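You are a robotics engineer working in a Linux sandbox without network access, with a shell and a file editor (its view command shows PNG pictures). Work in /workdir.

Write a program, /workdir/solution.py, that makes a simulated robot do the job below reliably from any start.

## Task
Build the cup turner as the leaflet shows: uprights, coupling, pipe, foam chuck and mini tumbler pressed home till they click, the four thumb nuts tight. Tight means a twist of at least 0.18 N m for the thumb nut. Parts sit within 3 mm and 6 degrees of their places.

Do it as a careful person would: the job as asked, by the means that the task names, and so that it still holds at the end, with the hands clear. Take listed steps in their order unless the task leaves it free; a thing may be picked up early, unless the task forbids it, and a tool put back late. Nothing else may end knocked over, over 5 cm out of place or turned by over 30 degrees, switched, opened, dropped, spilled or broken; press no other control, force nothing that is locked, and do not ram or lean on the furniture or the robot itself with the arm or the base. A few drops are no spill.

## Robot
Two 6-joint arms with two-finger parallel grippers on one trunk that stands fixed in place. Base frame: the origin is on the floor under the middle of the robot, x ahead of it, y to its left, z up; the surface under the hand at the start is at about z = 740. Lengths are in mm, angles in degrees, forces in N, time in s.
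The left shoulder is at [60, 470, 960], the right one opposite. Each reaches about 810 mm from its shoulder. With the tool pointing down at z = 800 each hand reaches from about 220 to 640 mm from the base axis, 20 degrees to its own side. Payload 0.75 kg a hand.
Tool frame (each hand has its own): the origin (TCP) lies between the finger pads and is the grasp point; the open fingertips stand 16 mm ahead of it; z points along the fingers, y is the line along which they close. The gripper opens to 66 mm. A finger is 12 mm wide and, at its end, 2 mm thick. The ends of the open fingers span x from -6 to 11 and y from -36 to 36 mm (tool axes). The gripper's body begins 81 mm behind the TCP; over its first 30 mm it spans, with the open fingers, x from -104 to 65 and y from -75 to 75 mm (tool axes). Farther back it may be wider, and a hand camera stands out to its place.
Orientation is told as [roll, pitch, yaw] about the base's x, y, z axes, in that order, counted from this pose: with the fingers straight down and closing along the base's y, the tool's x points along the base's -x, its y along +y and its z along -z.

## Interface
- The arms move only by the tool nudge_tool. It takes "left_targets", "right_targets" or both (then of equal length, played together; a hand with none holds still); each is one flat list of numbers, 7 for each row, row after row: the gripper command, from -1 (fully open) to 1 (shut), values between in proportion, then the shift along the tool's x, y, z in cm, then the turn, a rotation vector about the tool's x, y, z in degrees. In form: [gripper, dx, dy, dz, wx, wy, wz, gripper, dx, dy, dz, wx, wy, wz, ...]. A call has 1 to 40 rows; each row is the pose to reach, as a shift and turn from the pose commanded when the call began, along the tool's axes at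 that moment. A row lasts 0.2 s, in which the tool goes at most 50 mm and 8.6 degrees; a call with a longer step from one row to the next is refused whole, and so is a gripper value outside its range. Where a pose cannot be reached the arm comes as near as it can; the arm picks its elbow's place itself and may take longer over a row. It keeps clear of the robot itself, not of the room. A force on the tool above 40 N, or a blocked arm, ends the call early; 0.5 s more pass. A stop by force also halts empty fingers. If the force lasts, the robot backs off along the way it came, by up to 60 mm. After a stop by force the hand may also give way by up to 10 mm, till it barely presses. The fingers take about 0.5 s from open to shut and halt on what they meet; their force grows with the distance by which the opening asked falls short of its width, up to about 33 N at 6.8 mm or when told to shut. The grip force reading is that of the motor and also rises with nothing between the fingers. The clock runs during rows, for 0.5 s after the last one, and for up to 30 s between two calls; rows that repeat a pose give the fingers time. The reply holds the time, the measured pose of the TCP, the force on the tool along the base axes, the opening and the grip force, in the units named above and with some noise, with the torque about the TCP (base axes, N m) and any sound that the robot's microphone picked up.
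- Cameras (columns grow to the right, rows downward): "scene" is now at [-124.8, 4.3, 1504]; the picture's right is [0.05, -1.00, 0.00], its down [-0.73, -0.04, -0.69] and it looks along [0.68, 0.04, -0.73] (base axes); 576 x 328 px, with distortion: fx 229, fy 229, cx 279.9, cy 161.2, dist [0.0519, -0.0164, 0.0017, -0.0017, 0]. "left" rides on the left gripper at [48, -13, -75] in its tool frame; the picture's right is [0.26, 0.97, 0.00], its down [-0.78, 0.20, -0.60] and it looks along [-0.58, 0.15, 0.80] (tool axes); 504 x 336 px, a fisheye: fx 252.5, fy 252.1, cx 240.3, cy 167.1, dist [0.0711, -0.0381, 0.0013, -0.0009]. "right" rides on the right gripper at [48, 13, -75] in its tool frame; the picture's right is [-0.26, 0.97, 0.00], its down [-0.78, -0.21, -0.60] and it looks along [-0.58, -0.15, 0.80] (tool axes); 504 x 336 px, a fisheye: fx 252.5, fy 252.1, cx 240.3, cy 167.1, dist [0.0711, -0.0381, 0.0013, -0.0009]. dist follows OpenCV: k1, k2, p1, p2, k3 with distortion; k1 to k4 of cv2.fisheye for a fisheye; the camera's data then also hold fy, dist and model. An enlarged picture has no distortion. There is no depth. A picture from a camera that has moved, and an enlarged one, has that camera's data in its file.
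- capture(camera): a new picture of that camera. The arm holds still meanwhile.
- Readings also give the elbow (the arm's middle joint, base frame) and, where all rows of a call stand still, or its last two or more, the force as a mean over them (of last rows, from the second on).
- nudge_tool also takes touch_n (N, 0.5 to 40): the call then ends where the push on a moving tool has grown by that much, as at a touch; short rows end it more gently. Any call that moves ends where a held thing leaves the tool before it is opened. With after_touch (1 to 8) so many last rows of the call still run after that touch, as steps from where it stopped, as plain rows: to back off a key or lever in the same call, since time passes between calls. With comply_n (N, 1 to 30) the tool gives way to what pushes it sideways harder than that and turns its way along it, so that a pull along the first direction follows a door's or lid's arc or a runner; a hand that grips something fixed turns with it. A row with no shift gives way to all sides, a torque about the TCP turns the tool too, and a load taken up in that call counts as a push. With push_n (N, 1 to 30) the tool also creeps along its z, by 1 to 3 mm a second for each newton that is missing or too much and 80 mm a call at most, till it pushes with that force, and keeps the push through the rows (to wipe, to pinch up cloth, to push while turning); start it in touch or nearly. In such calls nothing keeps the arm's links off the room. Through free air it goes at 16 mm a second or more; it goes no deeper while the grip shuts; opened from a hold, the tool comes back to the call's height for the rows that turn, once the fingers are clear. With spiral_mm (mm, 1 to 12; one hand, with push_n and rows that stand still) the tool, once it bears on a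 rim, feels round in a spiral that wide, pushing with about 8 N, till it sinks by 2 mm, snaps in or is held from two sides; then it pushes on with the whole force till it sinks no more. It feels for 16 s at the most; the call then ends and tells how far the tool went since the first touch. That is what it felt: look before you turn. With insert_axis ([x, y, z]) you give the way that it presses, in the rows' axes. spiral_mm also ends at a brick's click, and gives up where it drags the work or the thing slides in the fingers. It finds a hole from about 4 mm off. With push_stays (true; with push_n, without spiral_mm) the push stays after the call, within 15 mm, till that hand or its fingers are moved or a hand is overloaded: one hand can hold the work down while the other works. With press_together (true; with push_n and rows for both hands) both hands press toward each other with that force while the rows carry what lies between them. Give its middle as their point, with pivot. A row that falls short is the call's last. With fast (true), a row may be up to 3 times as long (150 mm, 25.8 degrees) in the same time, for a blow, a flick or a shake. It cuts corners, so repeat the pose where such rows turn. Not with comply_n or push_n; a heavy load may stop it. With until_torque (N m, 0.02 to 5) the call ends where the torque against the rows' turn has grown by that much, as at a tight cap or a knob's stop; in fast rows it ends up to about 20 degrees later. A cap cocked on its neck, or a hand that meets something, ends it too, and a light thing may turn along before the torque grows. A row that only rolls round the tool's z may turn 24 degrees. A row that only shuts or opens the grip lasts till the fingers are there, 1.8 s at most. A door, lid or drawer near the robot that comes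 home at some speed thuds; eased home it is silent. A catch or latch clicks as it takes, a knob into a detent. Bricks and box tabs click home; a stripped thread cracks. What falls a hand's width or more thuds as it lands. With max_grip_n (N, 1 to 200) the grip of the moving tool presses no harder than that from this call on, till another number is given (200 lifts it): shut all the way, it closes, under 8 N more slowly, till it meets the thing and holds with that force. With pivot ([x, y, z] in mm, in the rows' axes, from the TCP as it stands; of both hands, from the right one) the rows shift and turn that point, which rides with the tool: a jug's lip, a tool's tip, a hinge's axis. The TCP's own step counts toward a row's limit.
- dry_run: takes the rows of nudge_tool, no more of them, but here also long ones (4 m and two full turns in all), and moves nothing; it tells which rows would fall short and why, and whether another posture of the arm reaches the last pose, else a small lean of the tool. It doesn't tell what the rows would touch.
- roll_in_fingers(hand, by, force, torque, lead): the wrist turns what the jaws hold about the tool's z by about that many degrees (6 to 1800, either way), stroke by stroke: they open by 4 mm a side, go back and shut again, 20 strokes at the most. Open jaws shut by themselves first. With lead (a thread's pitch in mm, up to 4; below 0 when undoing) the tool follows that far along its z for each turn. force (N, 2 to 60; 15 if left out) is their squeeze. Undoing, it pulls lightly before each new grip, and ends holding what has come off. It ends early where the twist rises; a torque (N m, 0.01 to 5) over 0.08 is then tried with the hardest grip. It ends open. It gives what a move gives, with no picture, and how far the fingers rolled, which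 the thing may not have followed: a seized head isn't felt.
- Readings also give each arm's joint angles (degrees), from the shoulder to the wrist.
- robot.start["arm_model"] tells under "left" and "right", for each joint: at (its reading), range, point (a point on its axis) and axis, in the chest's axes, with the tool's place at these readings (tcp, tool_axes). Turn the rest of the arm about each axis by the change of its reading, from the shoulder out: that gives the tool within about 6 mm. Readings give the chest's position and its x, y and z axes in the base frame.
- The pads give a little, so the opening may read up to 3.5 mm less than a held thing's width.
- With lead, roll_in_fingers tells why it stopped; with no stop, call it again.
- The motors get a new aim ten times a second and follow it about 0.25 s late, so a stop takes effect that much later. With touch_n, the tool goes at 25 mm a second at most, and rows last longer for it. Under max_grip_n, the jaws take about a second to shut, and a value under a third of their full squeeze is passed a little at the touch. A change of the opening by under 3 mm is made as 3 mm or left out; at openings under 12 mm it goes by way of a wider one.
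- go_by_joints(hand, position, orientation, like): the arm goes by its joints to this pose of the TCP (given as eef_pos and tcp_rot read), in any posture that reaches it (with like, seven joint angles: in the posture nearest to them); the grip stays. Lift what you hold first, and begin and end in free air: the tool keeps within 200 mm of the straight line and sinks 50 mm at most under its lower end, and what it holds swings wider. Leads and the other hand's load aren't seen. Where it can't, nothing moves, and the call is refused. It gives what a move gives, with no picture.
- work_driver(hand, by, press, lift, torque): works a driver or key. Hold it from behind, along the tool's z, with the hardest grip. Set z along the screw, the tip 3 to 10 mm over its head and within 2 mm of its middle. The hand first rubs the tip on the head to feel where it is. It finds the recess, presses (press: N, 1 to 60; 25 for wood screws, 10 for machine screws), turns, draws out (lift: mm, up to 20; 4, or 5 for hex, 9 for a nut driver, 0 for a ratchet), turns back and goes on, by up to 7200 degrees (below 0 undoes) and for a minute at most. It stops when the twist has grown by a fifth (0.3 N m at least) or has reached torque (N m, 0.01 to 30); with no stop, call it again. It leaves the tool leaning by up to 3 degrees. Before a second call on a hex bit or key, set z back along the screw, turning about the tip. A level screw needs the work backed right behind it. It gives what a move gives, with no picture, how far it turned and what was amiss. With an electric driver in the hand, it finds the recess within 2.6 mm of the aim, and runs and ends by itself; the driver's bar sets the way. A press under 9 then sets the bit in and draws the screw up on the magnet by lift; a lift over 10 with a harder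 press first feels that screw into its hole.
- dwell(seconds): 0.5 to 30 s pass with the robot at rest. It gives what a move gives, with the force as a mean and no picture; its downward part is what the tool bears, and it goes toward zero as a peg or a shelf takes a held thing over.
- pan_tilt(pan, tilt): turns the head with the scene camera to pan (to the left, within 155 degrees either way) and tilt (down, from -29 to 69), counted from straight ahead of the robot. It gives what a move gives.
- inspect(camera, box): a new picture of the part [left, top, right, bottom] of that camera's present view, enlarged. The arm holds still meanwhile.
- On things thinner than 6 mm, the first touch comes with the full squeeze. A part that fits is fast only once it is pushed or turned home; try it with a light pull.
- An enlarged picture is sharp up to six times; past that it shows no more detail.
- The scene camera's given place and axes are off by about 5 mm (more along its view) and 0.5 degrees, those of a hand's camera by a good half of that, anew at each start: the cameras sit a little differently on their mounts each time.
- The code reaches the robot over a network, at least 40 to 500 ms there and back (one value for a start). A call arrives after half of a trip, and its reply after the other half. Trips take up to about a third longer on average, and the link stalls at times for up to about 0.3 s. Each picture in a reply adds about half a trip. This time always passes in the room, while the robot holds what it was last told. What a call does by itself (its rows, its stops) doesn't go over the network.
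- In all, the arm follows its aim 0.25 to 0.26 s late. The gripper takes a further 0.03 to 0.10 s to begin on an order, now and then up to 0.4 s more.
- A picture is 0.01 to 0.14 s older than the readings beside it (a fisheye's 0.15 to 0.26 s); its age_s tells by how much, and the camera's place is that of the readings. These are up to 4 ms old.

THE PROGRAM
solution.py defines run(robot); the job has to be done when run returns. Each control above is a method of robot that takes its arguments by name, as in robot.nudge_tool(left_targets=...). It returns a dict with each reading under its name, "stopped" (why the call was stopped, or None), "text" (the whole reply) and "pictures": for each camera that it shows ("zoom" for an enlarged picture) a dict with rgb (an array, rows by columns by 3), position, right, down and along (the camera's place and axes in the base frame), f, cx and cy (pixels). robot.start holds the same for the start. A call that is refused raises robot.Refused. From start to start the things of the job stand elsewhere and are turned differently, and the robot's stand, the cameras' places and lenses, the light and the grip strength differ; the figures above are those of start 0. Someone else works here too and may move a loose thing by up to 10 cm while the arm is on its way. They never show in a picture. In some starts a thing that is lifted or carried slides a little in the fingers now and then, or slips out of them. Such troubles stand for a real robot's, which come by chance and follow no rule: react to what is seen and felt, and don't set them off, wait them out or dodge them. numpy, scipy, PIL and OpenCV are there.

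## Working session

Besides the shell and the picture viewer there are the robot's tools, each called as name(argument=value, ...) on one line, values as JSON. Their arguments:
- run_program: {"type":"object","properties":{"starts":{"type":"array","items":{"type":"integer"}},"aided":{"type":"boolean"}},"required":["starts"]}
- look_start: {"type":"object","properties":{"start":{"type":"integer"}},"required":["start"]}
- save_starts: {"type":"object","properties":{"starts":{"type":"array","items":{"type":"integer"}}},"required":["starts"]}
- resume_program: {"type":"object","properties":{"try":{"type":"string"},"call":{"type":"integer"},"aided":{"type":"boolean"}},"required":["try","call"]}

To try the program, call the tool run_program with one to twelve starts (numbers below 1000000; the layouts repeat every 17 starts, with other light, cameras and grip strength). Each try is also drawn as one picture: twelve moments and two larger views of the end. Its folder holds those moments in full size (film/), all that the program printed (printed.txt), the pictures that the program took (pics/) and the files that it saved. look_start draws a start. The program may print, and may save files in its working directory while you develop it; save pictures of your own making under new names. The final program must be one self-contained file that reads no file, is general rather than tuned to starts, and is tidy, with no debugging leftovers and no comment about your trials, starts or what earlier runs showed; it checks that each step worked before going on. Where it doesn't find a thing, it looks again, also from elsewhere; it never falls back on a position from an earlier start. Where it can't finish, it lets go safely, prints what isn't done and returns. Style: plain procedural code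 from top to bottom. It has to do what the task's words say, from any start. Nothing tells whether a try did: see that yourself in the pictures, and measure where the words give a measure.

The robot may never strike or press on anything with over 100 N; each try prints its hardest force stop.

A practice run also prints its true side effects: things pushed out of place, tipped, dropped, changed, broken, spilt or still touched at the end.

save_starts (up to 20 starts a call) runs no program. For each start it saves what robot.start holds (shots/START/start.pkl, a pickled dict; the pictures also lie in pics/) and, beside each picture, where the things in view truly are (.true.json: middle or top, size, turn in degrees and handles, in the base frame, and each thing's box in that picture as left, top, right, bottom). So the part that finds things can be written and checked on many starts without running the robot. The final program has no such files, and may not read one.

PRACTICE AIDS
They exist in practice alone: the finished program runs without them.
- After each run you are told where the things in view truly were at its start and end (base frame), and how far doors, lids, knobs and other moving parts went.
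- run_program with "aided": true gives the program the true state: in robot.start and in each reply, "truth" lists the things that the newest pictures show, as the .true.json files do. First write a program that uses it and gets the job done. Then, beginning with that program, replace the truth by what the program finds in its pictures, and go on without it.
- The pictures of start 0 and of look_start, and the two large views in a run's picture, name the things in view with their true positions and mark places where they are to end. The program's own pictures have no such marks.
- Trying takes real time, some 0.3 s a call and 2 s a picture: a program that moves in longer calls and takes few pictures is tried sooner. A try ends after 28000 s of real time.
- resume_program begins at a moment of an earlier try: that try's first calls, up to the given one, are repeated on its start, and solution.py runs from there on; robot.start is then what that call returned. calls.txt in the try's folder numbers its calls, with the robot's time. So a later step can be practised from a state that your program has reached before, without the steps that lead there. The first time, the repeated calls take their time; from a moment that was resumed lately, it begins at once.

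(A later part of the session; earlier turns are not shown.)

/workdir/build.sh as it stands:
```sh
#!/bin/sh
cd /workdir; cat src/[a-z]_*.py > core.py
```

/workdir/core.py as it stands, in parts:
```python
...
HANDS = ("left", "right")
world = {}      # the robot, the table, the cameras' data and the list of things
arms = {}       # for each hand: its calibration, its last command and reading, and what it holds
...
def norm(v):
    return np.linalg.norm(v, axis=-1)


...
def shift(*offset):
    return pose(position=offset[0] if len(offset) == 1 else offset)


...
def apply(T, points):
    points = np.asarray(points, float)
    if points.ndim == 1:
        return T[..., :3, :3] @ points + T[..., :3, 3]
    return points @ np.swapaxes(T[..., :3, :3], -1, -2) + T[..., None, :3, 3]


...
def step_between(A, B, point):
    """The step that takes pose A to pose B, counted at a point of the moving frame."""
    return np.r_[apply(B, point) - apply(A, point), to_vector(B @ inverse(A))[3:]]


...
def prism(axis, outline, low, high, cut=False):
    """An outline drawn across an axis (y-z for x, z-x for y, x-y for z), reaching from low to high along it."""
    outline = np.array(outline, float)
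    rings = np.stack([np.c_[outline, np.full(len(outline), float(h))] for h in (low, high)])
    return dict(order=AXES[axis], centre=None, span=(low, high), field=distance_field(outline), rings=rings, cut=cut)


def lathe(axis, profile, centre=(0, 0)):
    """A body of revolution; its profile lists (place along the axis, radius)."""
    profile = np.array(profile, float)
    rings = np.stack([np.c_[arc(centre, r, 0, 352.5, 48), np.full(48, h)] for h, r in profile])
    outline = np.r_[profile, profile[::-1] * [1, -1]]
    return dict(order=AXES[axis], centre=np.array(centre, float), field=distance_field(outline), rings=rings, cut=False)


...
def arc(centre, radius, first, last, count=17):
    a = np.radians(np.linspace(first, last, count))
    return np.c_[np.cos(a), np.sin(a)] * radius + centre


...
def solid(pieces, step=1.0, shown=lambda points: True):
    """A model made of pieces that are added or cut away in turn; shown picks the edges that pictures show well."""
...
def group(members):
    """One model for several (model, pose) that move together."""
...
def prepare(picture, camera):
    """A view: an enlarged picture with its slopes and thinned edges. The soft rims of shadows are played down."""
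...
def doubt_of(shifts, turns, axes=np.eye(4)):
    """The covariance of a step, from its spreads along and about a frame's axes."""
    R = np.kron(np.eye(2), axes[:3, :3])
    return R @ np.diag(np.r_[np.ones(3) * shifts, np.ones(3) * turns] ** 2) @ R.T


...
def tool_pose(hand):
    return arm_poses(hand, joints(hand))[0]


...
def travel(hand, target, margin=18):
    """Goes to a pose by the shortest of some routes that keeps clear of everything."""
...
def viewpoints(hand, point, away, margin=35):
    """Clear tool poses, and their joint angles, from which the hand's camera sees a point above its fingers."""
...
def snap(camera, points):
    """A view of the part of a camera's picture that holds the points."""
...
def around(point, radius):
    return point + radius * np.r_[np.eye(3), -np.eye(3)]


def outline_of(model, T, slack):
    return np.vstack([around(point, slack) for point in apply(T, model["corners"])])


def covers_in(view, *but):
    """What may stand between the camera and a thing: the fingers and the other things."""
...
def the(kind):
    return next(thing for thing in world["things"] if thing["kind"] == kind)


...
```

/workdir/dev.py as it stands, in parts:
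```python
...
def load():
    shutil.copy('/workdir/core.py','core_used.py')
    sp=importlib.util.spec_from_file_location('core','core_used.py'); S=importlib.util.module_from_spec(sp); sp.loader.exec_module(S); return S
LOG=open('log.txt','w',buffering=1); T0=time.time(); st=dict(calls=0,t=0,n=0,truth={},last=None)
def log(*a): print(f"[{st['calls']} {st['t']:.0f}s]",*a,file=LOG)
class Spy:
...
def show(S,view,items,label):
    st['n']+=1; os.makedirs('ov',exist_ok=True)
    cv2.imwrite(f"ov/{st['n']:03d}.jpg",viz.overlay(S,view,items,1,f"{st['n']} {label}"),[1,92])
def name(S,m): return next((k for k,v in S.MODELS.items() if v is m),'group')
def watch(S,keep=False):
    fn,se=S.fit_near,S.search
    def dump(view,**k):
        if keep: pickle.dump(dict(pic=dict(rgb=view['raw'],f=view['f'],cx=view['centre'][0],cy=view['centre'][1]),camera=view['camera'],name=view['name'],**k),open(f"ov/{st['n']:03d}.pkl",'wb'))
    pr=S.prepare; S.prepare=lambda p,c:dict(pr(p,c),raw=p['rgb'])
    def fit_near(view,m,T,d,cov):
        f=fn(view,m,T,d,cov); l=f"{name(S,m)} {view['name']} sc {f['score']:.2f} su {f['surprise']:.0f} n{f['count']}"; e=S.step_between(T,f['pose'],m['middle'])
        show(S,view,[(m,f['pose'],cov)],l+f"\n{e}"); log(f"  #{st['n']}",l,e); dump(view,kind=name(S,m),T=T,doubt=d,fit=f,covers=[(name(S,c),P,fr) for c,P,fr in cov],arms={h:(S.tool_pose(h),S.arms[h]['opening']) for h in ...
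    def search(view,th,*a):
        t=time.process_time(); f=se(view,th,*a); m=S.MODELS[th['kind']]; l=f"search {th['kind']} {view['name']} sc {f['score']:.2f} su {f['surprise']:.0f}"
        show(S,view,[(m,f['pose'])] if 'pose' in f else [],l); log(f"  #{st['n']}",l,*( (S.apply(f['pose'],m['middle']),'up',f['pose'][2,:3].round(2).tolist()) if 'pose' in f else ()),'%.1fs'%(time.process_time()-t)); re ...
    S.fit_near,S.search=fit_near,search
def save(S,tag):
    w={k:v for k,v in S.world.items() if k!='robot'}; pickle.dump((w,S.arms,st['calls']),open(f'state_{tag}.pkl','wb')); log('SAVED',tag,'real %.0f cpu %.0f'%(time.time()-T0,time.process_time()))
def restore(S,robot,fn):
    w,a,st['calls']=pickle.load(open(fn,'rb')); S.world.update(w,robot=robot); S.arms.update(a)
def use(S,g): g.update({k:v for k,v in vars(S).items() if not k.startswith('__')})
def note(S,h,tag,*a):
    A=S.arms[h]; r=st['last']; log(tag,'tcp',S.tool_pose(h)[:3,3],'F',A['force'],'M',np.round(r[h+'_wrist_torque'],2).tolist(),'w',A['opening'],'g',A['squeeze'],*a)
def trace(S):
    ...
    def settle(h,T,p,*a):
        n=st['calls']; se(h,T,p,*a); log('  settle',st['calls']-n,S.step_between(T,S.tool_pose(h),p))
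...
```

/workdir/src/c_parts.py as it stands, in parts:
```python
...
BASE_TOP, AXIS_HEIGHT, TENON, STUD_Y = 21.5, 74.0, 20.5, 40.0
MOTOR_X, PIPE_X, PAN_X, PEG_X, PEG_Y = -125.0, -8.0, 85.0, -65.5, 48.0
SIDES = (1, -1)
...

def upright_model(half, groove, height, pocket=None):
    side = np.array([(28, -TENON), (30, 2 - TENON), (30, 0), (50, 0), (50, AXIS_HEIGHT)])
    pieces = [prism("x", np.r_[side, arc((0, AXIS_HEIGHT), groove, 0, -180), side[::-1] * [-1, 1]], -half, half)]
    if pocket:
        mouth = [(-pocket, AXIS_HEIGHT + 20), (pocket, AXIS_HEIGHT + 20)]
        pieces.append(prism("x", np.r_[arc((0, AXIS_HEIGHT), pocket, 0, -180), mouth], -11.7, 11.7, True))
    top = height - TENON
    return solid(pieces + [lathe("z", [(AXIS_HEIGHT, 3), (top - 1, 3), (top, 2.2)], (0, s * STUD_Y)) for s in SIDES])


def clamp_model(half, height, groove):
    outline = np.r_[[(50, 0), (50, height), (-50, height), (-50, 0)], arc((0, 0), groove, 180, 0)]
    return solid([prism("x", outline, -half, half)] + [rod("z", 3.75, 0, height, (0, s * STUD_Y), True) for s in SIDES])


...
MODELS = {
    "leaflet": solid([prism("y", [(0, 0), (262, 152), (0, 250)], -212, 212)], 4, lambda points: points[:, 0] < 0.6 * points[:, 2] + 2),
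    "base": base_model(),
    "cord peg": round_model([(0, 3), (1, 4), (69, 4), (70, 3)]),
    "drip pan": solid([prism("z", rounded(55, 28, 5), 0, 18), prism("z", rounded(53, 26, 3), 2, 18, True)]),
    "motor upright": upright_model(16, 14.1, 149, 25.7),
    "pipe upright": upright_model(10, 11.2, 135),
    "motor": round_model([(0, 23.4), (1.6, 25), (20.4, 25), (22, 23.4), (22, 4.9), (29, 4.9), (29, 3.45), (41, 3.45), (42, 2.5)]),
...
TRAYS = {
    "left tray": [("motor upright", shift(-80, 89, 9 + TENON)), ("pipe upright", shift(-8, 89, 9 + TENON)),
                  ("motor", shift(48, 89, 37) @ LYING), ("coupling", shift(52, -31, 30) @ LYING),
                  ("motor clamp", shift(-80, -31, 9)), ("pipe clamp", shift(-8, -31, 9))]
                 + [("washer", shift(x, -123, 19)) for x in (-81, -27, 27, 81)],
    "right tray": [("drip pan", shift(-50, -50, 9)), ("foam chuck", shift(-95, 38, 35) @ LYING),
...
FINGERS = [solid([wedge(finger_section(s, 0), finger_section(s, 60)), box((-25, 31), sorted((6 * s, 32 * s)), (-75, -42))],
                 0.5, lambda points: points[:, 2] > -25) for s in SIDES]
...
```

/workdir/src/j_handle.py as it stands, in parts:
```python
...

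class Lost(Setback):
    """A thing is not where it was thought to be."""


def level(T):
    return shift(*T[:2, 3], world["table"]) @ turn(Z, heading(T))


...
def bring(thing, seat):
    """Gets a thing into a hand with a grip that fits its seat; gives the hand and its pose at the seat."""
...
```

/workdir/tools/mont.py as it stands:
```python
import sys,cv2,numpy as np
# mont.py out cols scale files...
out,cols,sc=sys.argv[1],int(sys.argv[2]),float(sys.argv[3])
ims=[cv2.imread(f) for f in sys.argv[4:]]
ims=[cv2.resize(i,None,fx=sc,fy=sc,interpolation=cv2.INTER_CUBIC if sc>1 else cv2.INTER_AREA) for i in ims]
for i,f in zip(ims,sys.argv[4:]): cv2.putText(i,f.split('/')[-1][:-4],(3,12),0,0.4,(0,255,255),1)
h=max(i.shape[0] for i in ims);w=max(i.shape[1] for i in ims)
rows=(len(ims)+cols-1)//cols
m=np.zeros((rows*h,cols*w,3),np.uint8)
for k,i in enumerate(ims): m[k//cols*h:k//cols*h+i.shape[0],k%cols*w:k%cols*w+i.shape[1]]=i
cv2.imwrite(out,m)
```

View /tmp/m.png

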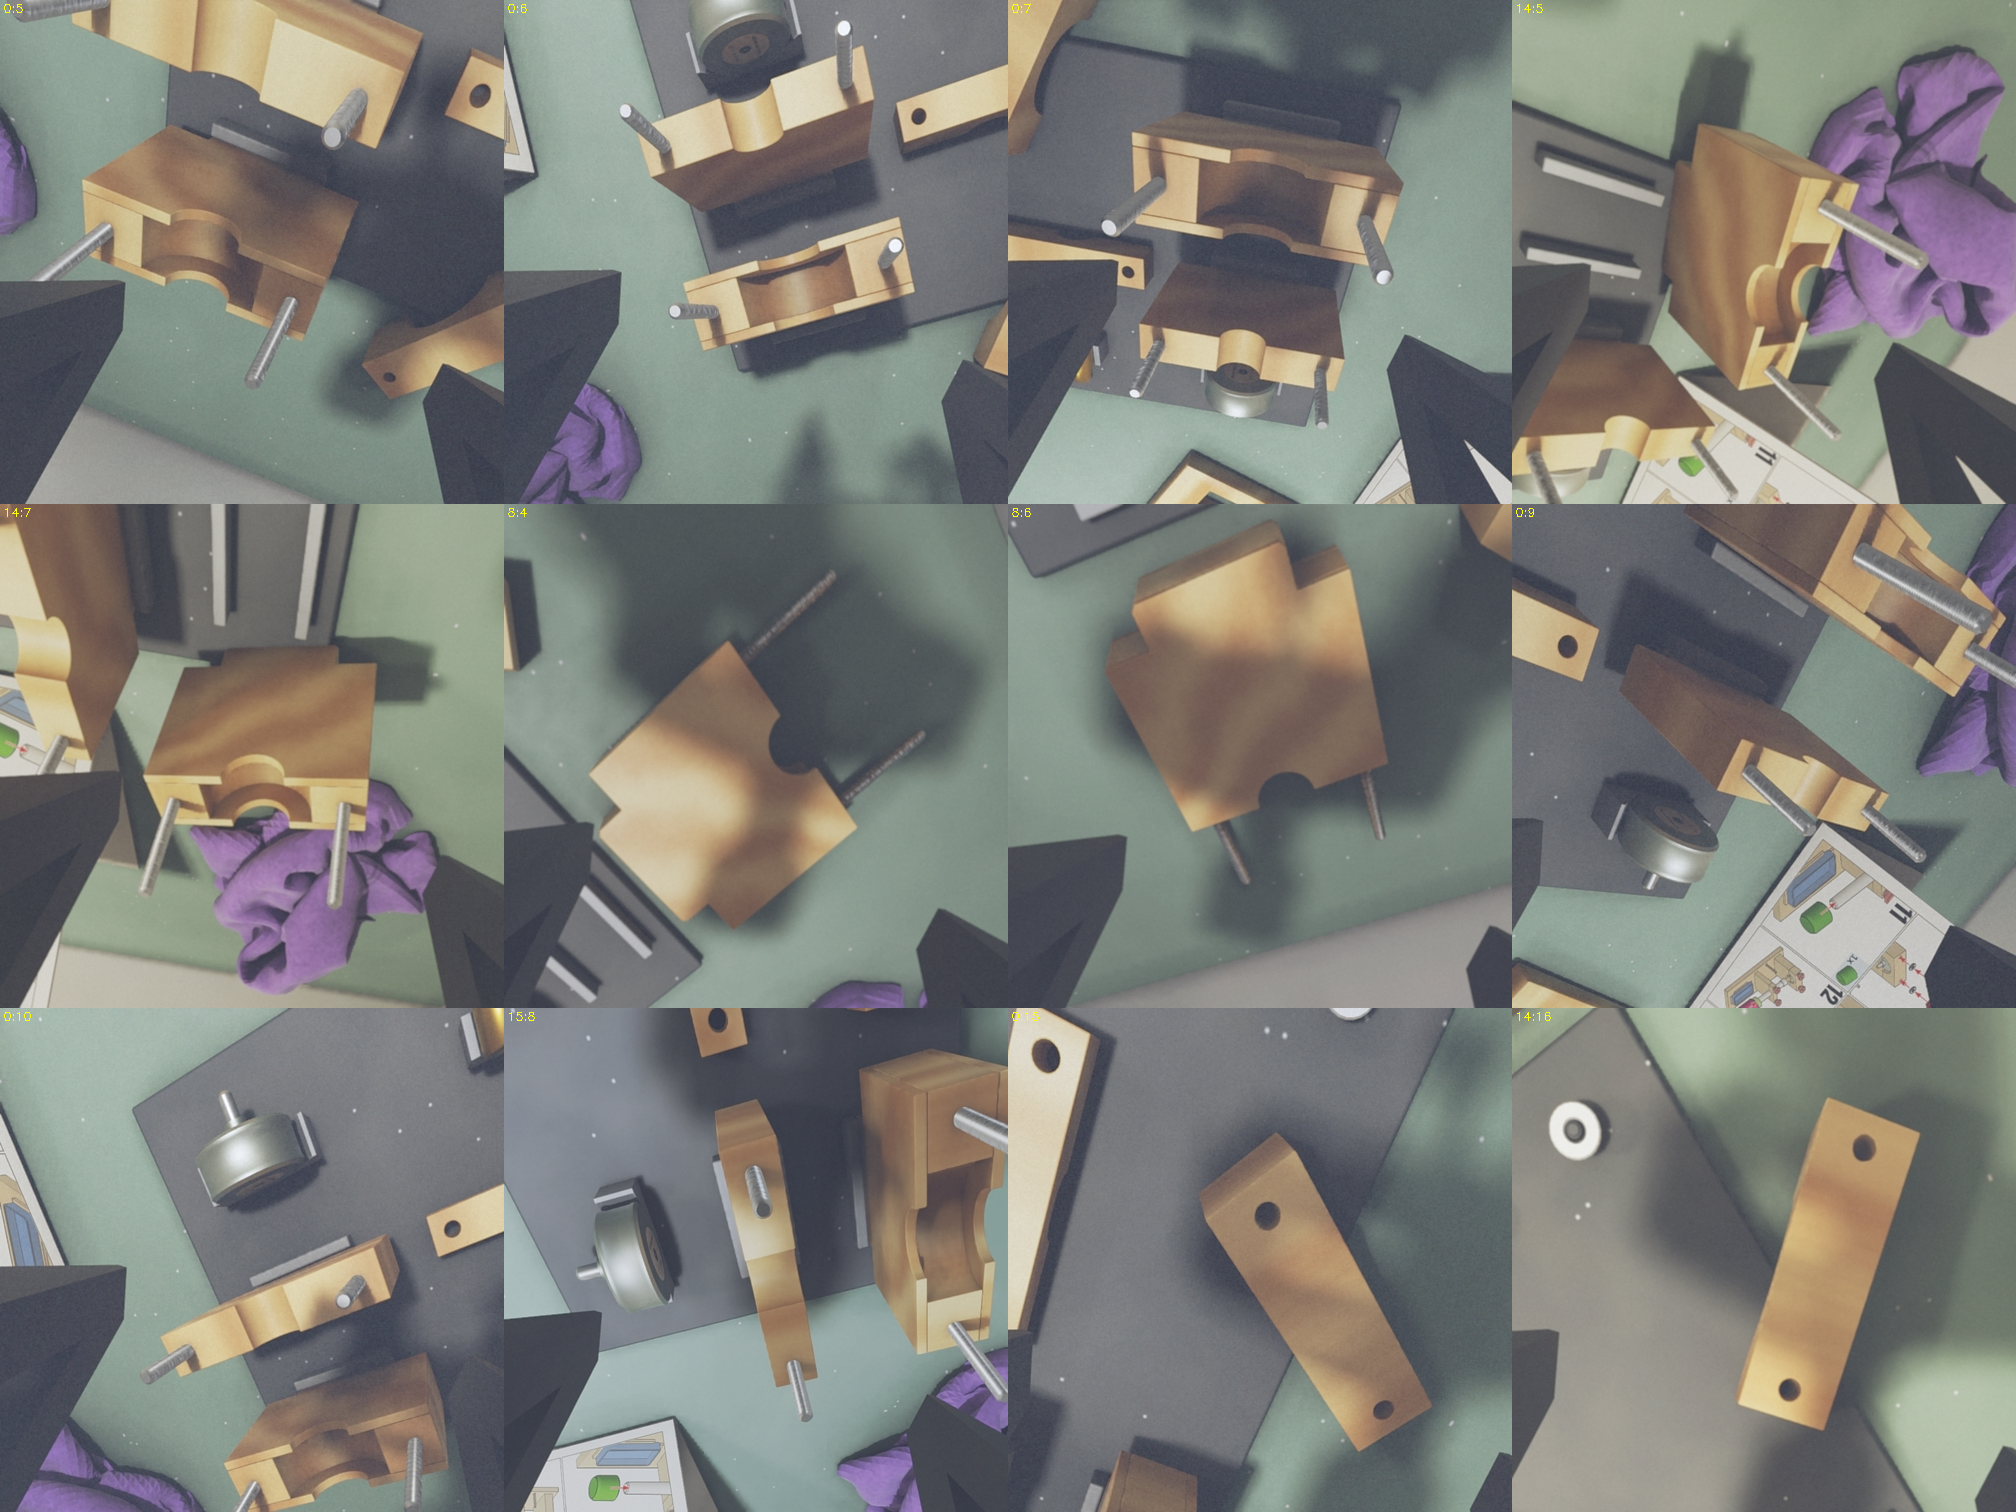

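```bash
cd /workdir; python3 - <<'E'
s=open('src/c_parts.py').read()
a=s.index('def upright_model'); b=s.index('def clamp_model')
s=s[:a]+'''def upright_model(layers, height):
    """An upright of layers (from x, to x, the groove's radius), with two studs."""
    side = np.array([(28, -TENON), (30, 2 - TENON), (30, 0), (50, 0), (50, AXIS_HEIGHT)])
    pieces = [prism("x", np.r_[side, arc((0, AXIS_HEIGHT), groove, 0, -180), side[::-1] * [-1, 1]], low, high) for low, high, groove in layers]
    top = height - TENON
    return solid(pieces + [lathe("z", [(AXIS_HEIGHT, 3), (top - 1, 3), (top, 2.2)], (0, s * STUD_Y)) for s in SIDES])


'''+s[b:]
s=s.replace('upright_model(16, 14.1, 149, 25.7)','upright_model([(-16, -11.7, 14.1), (-11.7, 11.7, 25.7), (11.7, 16, 14.1)], 149)').replace('upright_model(10, 11.2, 135)','upright_model([(-10, 10, 11.2)], 135)')
open('src/c_parts.py','w').write(s)
s=open('dev.py').read()
a=s.index('def watch'); b=s.index('def save')
s=s[:a]+'''def pack(S,m):
    if 'members' in m: return [(pack(S,c),T) for c,T in m['members']]
    return next(([k] for k,v in S.MODELS.items() if v is m),None) and name(S,m) or [f is m for f in S.FINGERS].index(True)
def unpack(S,p): return S.group([(unpack(S,c),T) for c,T in p]) if isinstance(p,list) else S.MODELS[p] if isinstance(p,str) else S.FINGERS[p]
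def truth_of(kind):
    key={'washer':'thick washer','motor':'gear motor','coupling':'brass coupling','pipe':'turner pipe','base':'turner base','group':'turner base','tumbler':'mini tumbler'}.get(kind,kind)
    return [(t['centre'],t.get('yaw'),t.get('tilt')) for t in st['truth'] or [] if t['name']==key]
def watch(S,keep=True):
    fn,se=S.fit_near,S.search
    def dump(view,**k):
        if keep: pickle.dump(dict(pic=dict(rgb=view['raw'],f=view['f'],cx=view['centre'][0],cy=view['centre'][1]),camera=view['camera'],name=view['name'],tools={h:(S.tool_pose(h),S.arms[h]['opening']) for h in S.HANDS},**k),open(f"ov/{st['n']:03d}.pkl",'wb'))
    pr=S.prepare; S.prepare=lambda p,c:dict(pr(p,c),raw=p['rgb'])
    def fit_near(view,m,T,d,cov):
        f=fn(view,m,T,d,cov); l=f"{name(S,m)} {view['name']} sc {f['score']:.2f} su {f['surprise']:.0f} n{f['count']}"; e=S.step_between(T,f['pose'],m['middle'])
        tr=truth_of(name(S,m)); mid=S.apply(f['pose'],m['middle'])
        extra=('TRUE',min(tr,key=lambda t:S.norm(mid-t[0])),mid) if tr and 'members' not in m else ()
        show(S,view,[(m,f['pose'],cov)],l+f"\\n{e}"); log(f"  #{st['n']}",l,e,'sd',np.sqrt(np.diag(f['doubt'])),*extra); dump(view,model=pack(S,m),T=T,doubt=d,fit=f,covers=[(pack(S,c),P,fr) for c,P,fr in cov]); return f
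    def search(view,th,spot,reach,tint):
        t=time.process_time(); f=se(view,th,spot,reach,tint); m=S.MODELS[th['kind']]; l=f"search {th['kind']} {view['name']} sc {f['score']:.2f} su {f['surprise']:.0f}"
        show(S,view,[(m,f['pose'])] if 'pose' in f else [],l); log(f"  #{st['n']}",l,*( (S.apply(f['pose'],m['middle']),'up',f['pose'][2,:3].round(2).tolist()) if 'pose' in f else ()),'%.1fs'%(time.process_time()-t))
        dump(view,kind=th['kind'],index=[t is th for t in S.world['things']].index(True),spot=spot,reach=reach,fit=f,world={k:v for k,v in S.world.items() if k not in('robot','lenses')},arms=S.arms); return f
    S.fit_near,S.search=fit_near,search
def replay(S,fn):
    d=pickle.load(open(fn,'rb')); d['view']=dict(S.prepare(d['pic'],d['camera']),name=d['name'])
    if 'model' in d: d['model']=unpack(S,d['model']); d['covers']=[(unpack(S,c),P,fr) for c,P,fr in d['covers']]
    return d
'''+s[b:]
s=s.replace("LOG=open('log.txt','w',buffering=1)","LOG=open('log.txt','w',buffering=1) if '/runs/' in os.getcwd() and not os.path.exists('log.txt') else sys.stdout")
open('dev.py','w').write(s)
s=open('src/j_handle.py').read()
s=s.replace('''class Lost(Setback):
    """A thing is not where it was thought to be."""
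''','''class Lost(Setback):
    """A thing is not where it was thought to be."""

    def __init__(self, message, thing):
        super().__init__(message)
        self.thing = thing
''')
open('src/j_handle.py','w').write(s)
E
./build.sh
cat > solution.py <<'E'
import sys; sys.path.insert(0,'/workdir')
import dev,pickle; from dev import log,np
def run(robot):
    S=dev.load(); dev.watch(S); dev.trace(S); robot=dev.Spy(robot); dev.restore(S,robot,'/workdir/runs/014_start0/state_moved.pkl'); dev.use(S,globals())
    world['table shade']=dict.fromkeys(('scene','left','right'),world['table shade'])
    for t in world['things']: t['sure']=True
    the('coupling')['pose']=the('left tray')['pose']@TRAYS['left tray'][3][1]
    kind,x='motor upright',MOTOR_X
    th=the(kind); rel=shift(x,0,BASE_TOP); M=MODELS[kind]; B=the('base')
    seat={'pose':B['pose']@rel,'way out':35*Z,'hands':HANDS}
    h,tool=bring(th,seat); dev.note(S,h,'held')
    def views(cams):
        for c in cams:
            v=snap(c,np.r_[outline_of(M,th['pose'],6),around(apply(B['pose'],[x,0,20]),70)][:48 if c=='left' else 99])
            if c!='left': S.fit_near(v,MODELS['base'],B['pose'],doubt_of(2,.5),covers_in(v,B))
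            S.fit_near(v,M,th['pose'],doubt_of(2,(1,4,1)),covers_in(v,th))
    travel(h,shift(35*Z)@tool); views(['left','scene'])
    T,q=viewpoints('right',apply(B['pose'],[x,0,50]),260,40); k=np.argmin(T[:,2,3]+.2*T[:,1,3]); travel('right',T[k]); views(['right'])
    settle(h,shift(24*Z)@tool,apply(th['in hand'],[0,0,-TENON]),Z); views(['left','scene','right'])
    dev.save(S,'hover')
E
```

```text
(no output)
```

resume_program(try="runs/014_start0", call=126, aided=true)

```text
start 0: the program ran to its end; ended at 304 s after 20 calls; force stops 0; side effects: kit motor upright is still touched; picture: runs/016_start0/film.png
truly, at the start (base frame, mm): turner base middle [481.0, 73.0, 753.0], turned -114.0 degrees; motor clamp middle [390.0, 530.0, 764.0], turned -31.0 degrees; thick washer middle [308.0, 497.0, 760.0], turned 91.0 degrees; thick washer middle [309.0, 443.0, 760.0], turned 91.0 degrees; pipe clamp middle [401.0, 426.0, 760.0], turned -89.0 degrees; thick washer middle [310.0, 389.0, 760.0], turned 91.0 degrees; thick washer middle [311.0, 335.0, 760.0], turned 91.0 degrees; gear motor middle [523.0, 351.0, 777.0], turned -180.0 degrees; drip pan middle [406.0, -212.0, 758.0], turned -95.0 degrees; cord peg middle [396.0, -317.0, 786.0], turned 85.0 degrees; cord peg middle [393.0, -353.0, 786.0], turned 85.0 degrees; motor upright middle [520.0, 500.0, 823.0], turned -89.0 degrees; thumb nut middle [340.0, -174.0, 762.0], turned 85.0 degrees; thumb nut middle [306.0, -130.0, 749.0], turned 86.0 degrees; pipe upright middle [521.0, 428.0, 816.0], turned -89.0 degrees; thumb nut middle [330.0, -282.0, 762.0], turned 85.0 degrees
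truly, at the end (base frame, mm): turner base middle [328.0, 98.0, 753.0], turned -90.0 degrees; motor clamp middle [390.0, 530.0, 764.0], turned -31.0 degrees; thick washer middle [308.0, 497.0, 760.0], turned 91.0 degrees; thick washer middle [309.0, 443.0, 760.0], turned 91.0 degrees; pipe clamp middle [401.0, 426.0, 760.0], turned -89.0 degrees; thick washer middle [310.0, 389.0, 760.0], turned 91.0 degrees; thick washer middle [311.0, 335.0, 760.0], turned 91.0 degrees; gear motor middle [523.0, 351.0, 777.0], turned -180.0 degrees; drip pan middle [406.0, -212.0, 758.0], turned -95.0 degrees; cord peg middle [396.0, -317.0, 786.0], turned 85.0 degrees; cord peg middle [393.0, -353.0, 786.0], turned 85.0 degrees; motor upright middle [328.0, 223.0, 838.0], turned -90.0 degrees; thumb nut middle [340.0, -174.0, 762.0], turned 85.0 degrees; thumb nut middle [306.0, -130.0, 749.0], turned 86.0 degrees; pipe upright middle [521.0, 428.0, 816.0], turned -89.0 degrees; thumb nut middle [330.0, -282.0, 762.0], turned 85.0 degrees
```

```bash
cd /workdir/runs/016_start0; cat log.txt | cut -c1-260; cd ov; python3 ../../../tools/mont.py /tmp/m.png 3 1.2 002.jpg 003.jpg 004.jpg 005.jpg 006.jpg 011.jpg
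```

```text
[126 0s] PLAN motor upright left w 32 firm here tcp [523.8 503.1 834. ] z [0.0, -0.0, -1.0] x [-1.0, -0.02, -0.0] 0.1s
[128 268s]   #1 motor upright left sc 0.59 su 6 n400 [-3.6 -2.   3.2  0.5 -0.6  0.2] sd [0.1 0.1 0.3 0.1 0.1 0.1] TRUE ([520.0, 500.0, 823.0], -89.0, 0) [517.2 501.1 826.1]
[130 272s]   settle 2 [ 0.3  1.6  1.3  0.1 -0.2  0. ]
[132 276s]   settle 1 [-0.5  0.4  0.3 -0.1 -0.  -0. ]
[134 280s] PLAN motor upright left w 32 firm seat tcp [331.4 222.  826.8] z [-0.0, 0.01, -1.0] x [-1.0, -0.0, 0.0] 0.1s
[134 280s] held tcp [518.7 501.9 861.9] F [ 2.9 -0.2 -2.2] M [0.03, 0.15, 0.01] w 31.4 g 32.5
[136 285s]   #2 motor upright left sc 0.37 su 1 n403 [-1.   0.2  1.1  0.2  0.4 -0.1] sd [0.1 0.1 0.1 0.1 0.1 0.1] TRUE ([328.0, 225.0, 850.0], -90.0, 1) [327.4 223.1 851.8]
[137 285s]   #3 base scene sc 0.83 su 0 n563 [ 0.1  0.  -0.2 -0.1 -0.1  0. ] sd [0.7 0.3 1.1 0.3 0.2 0.2] TRUE ([328.0, 98.0, 753.0], -90.0, 0) [329.   97.4 752.2]
[137 285s]   #4 motor upright scene sc 0.45 su 1 n382 [ 0.3  1.2  0.3 -0.3  1.3  0. ] sd [0.9 0.5 1.4 0.2 0.3 0.3] TRUE ([328.0, 225.0, 850.0], -90.0, 1) [328.7 224.1 851. ]
[139 292s]   #5 base right sc 0.77 su 3 n436 [ 2.2  1.3 -0.2 -0.3 -0.4  0. ] sd [0.2 0.2 0.2 0.1 0.1 0.1] TRUE ([328.0, 98.0, 753.0], -90.0, 0) [331.1  98.7 752.2]
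[139 292s]   #6 motor upright right sc 0.60 su 1 n354 [ 0.3  1.7  0.1 -0.5  0.2  0.7] sd [0.1 0.4 0.1 0.3 0.1 0.5] TRUE ([328.0, 224.0, 851.0], -90.0, 1) [329.8 223.7 851.6]
[143 300s]   settle 4 [ 0.4 -0.3 -1.   0.1 -0.   0. ]
[144 300s]   #7 motor upright left sc 0.39 su 1 n403 [-1.   0.3  0.4  0.4  0.7 -0. ] sd [0.1 0.1 0.1 0.1 0.1 0.1] TRUE ([328.0, 223.0, 838.0], -90.0, 1) [328.2 221.9 838.9]
[145 300s]   #8 base scene sc 0.78 su 0 n452 [ 0.1  0.  -0.1 -0.1 -0.   0. ] sd [0.7 0.3 1.1 0.3 0.2 0.2] TRUE ([328.0, 98.0, 753.0], -90.0, 0) [328.9  97.4 752.2]
[145 300s]   #9 motor upright scene sc 0.41 su 1 n383 [-0.1  1.2  0.2 -0.2  1.1 -0. ] sd [0.9 0.5 1.4 0.2 0.3 0.3] TRUE ([328.0, 223.0, 838.0], -90.0, 1) [329.2 222.8 838.7]
[146 300s]   #10 base right sc 0.74 su 3 n341 [ 1.9  1.4 -0.2 -0.4 -0.4 -0.1] sd [0.1 0.2 0.2 0.1 0.1 0.1] TRUE ([328.0, 98.0, 753.0], -90.0, 0) [330.8  98.8 752.2]
[146 300s]   #11 motor upright right sc 0.60 su 1 n343 [ 0.2  1.3  0.9 -0.3  0.2  0.8] sd [0.1 0.4 0.1 0.3 0.1 0.5] TRUE ([328.0, 223.0, 838.0], -90.0, 1) [329.5 222.9 839.4]
[146 300s] SAVED hover real 53 cpu 5
```

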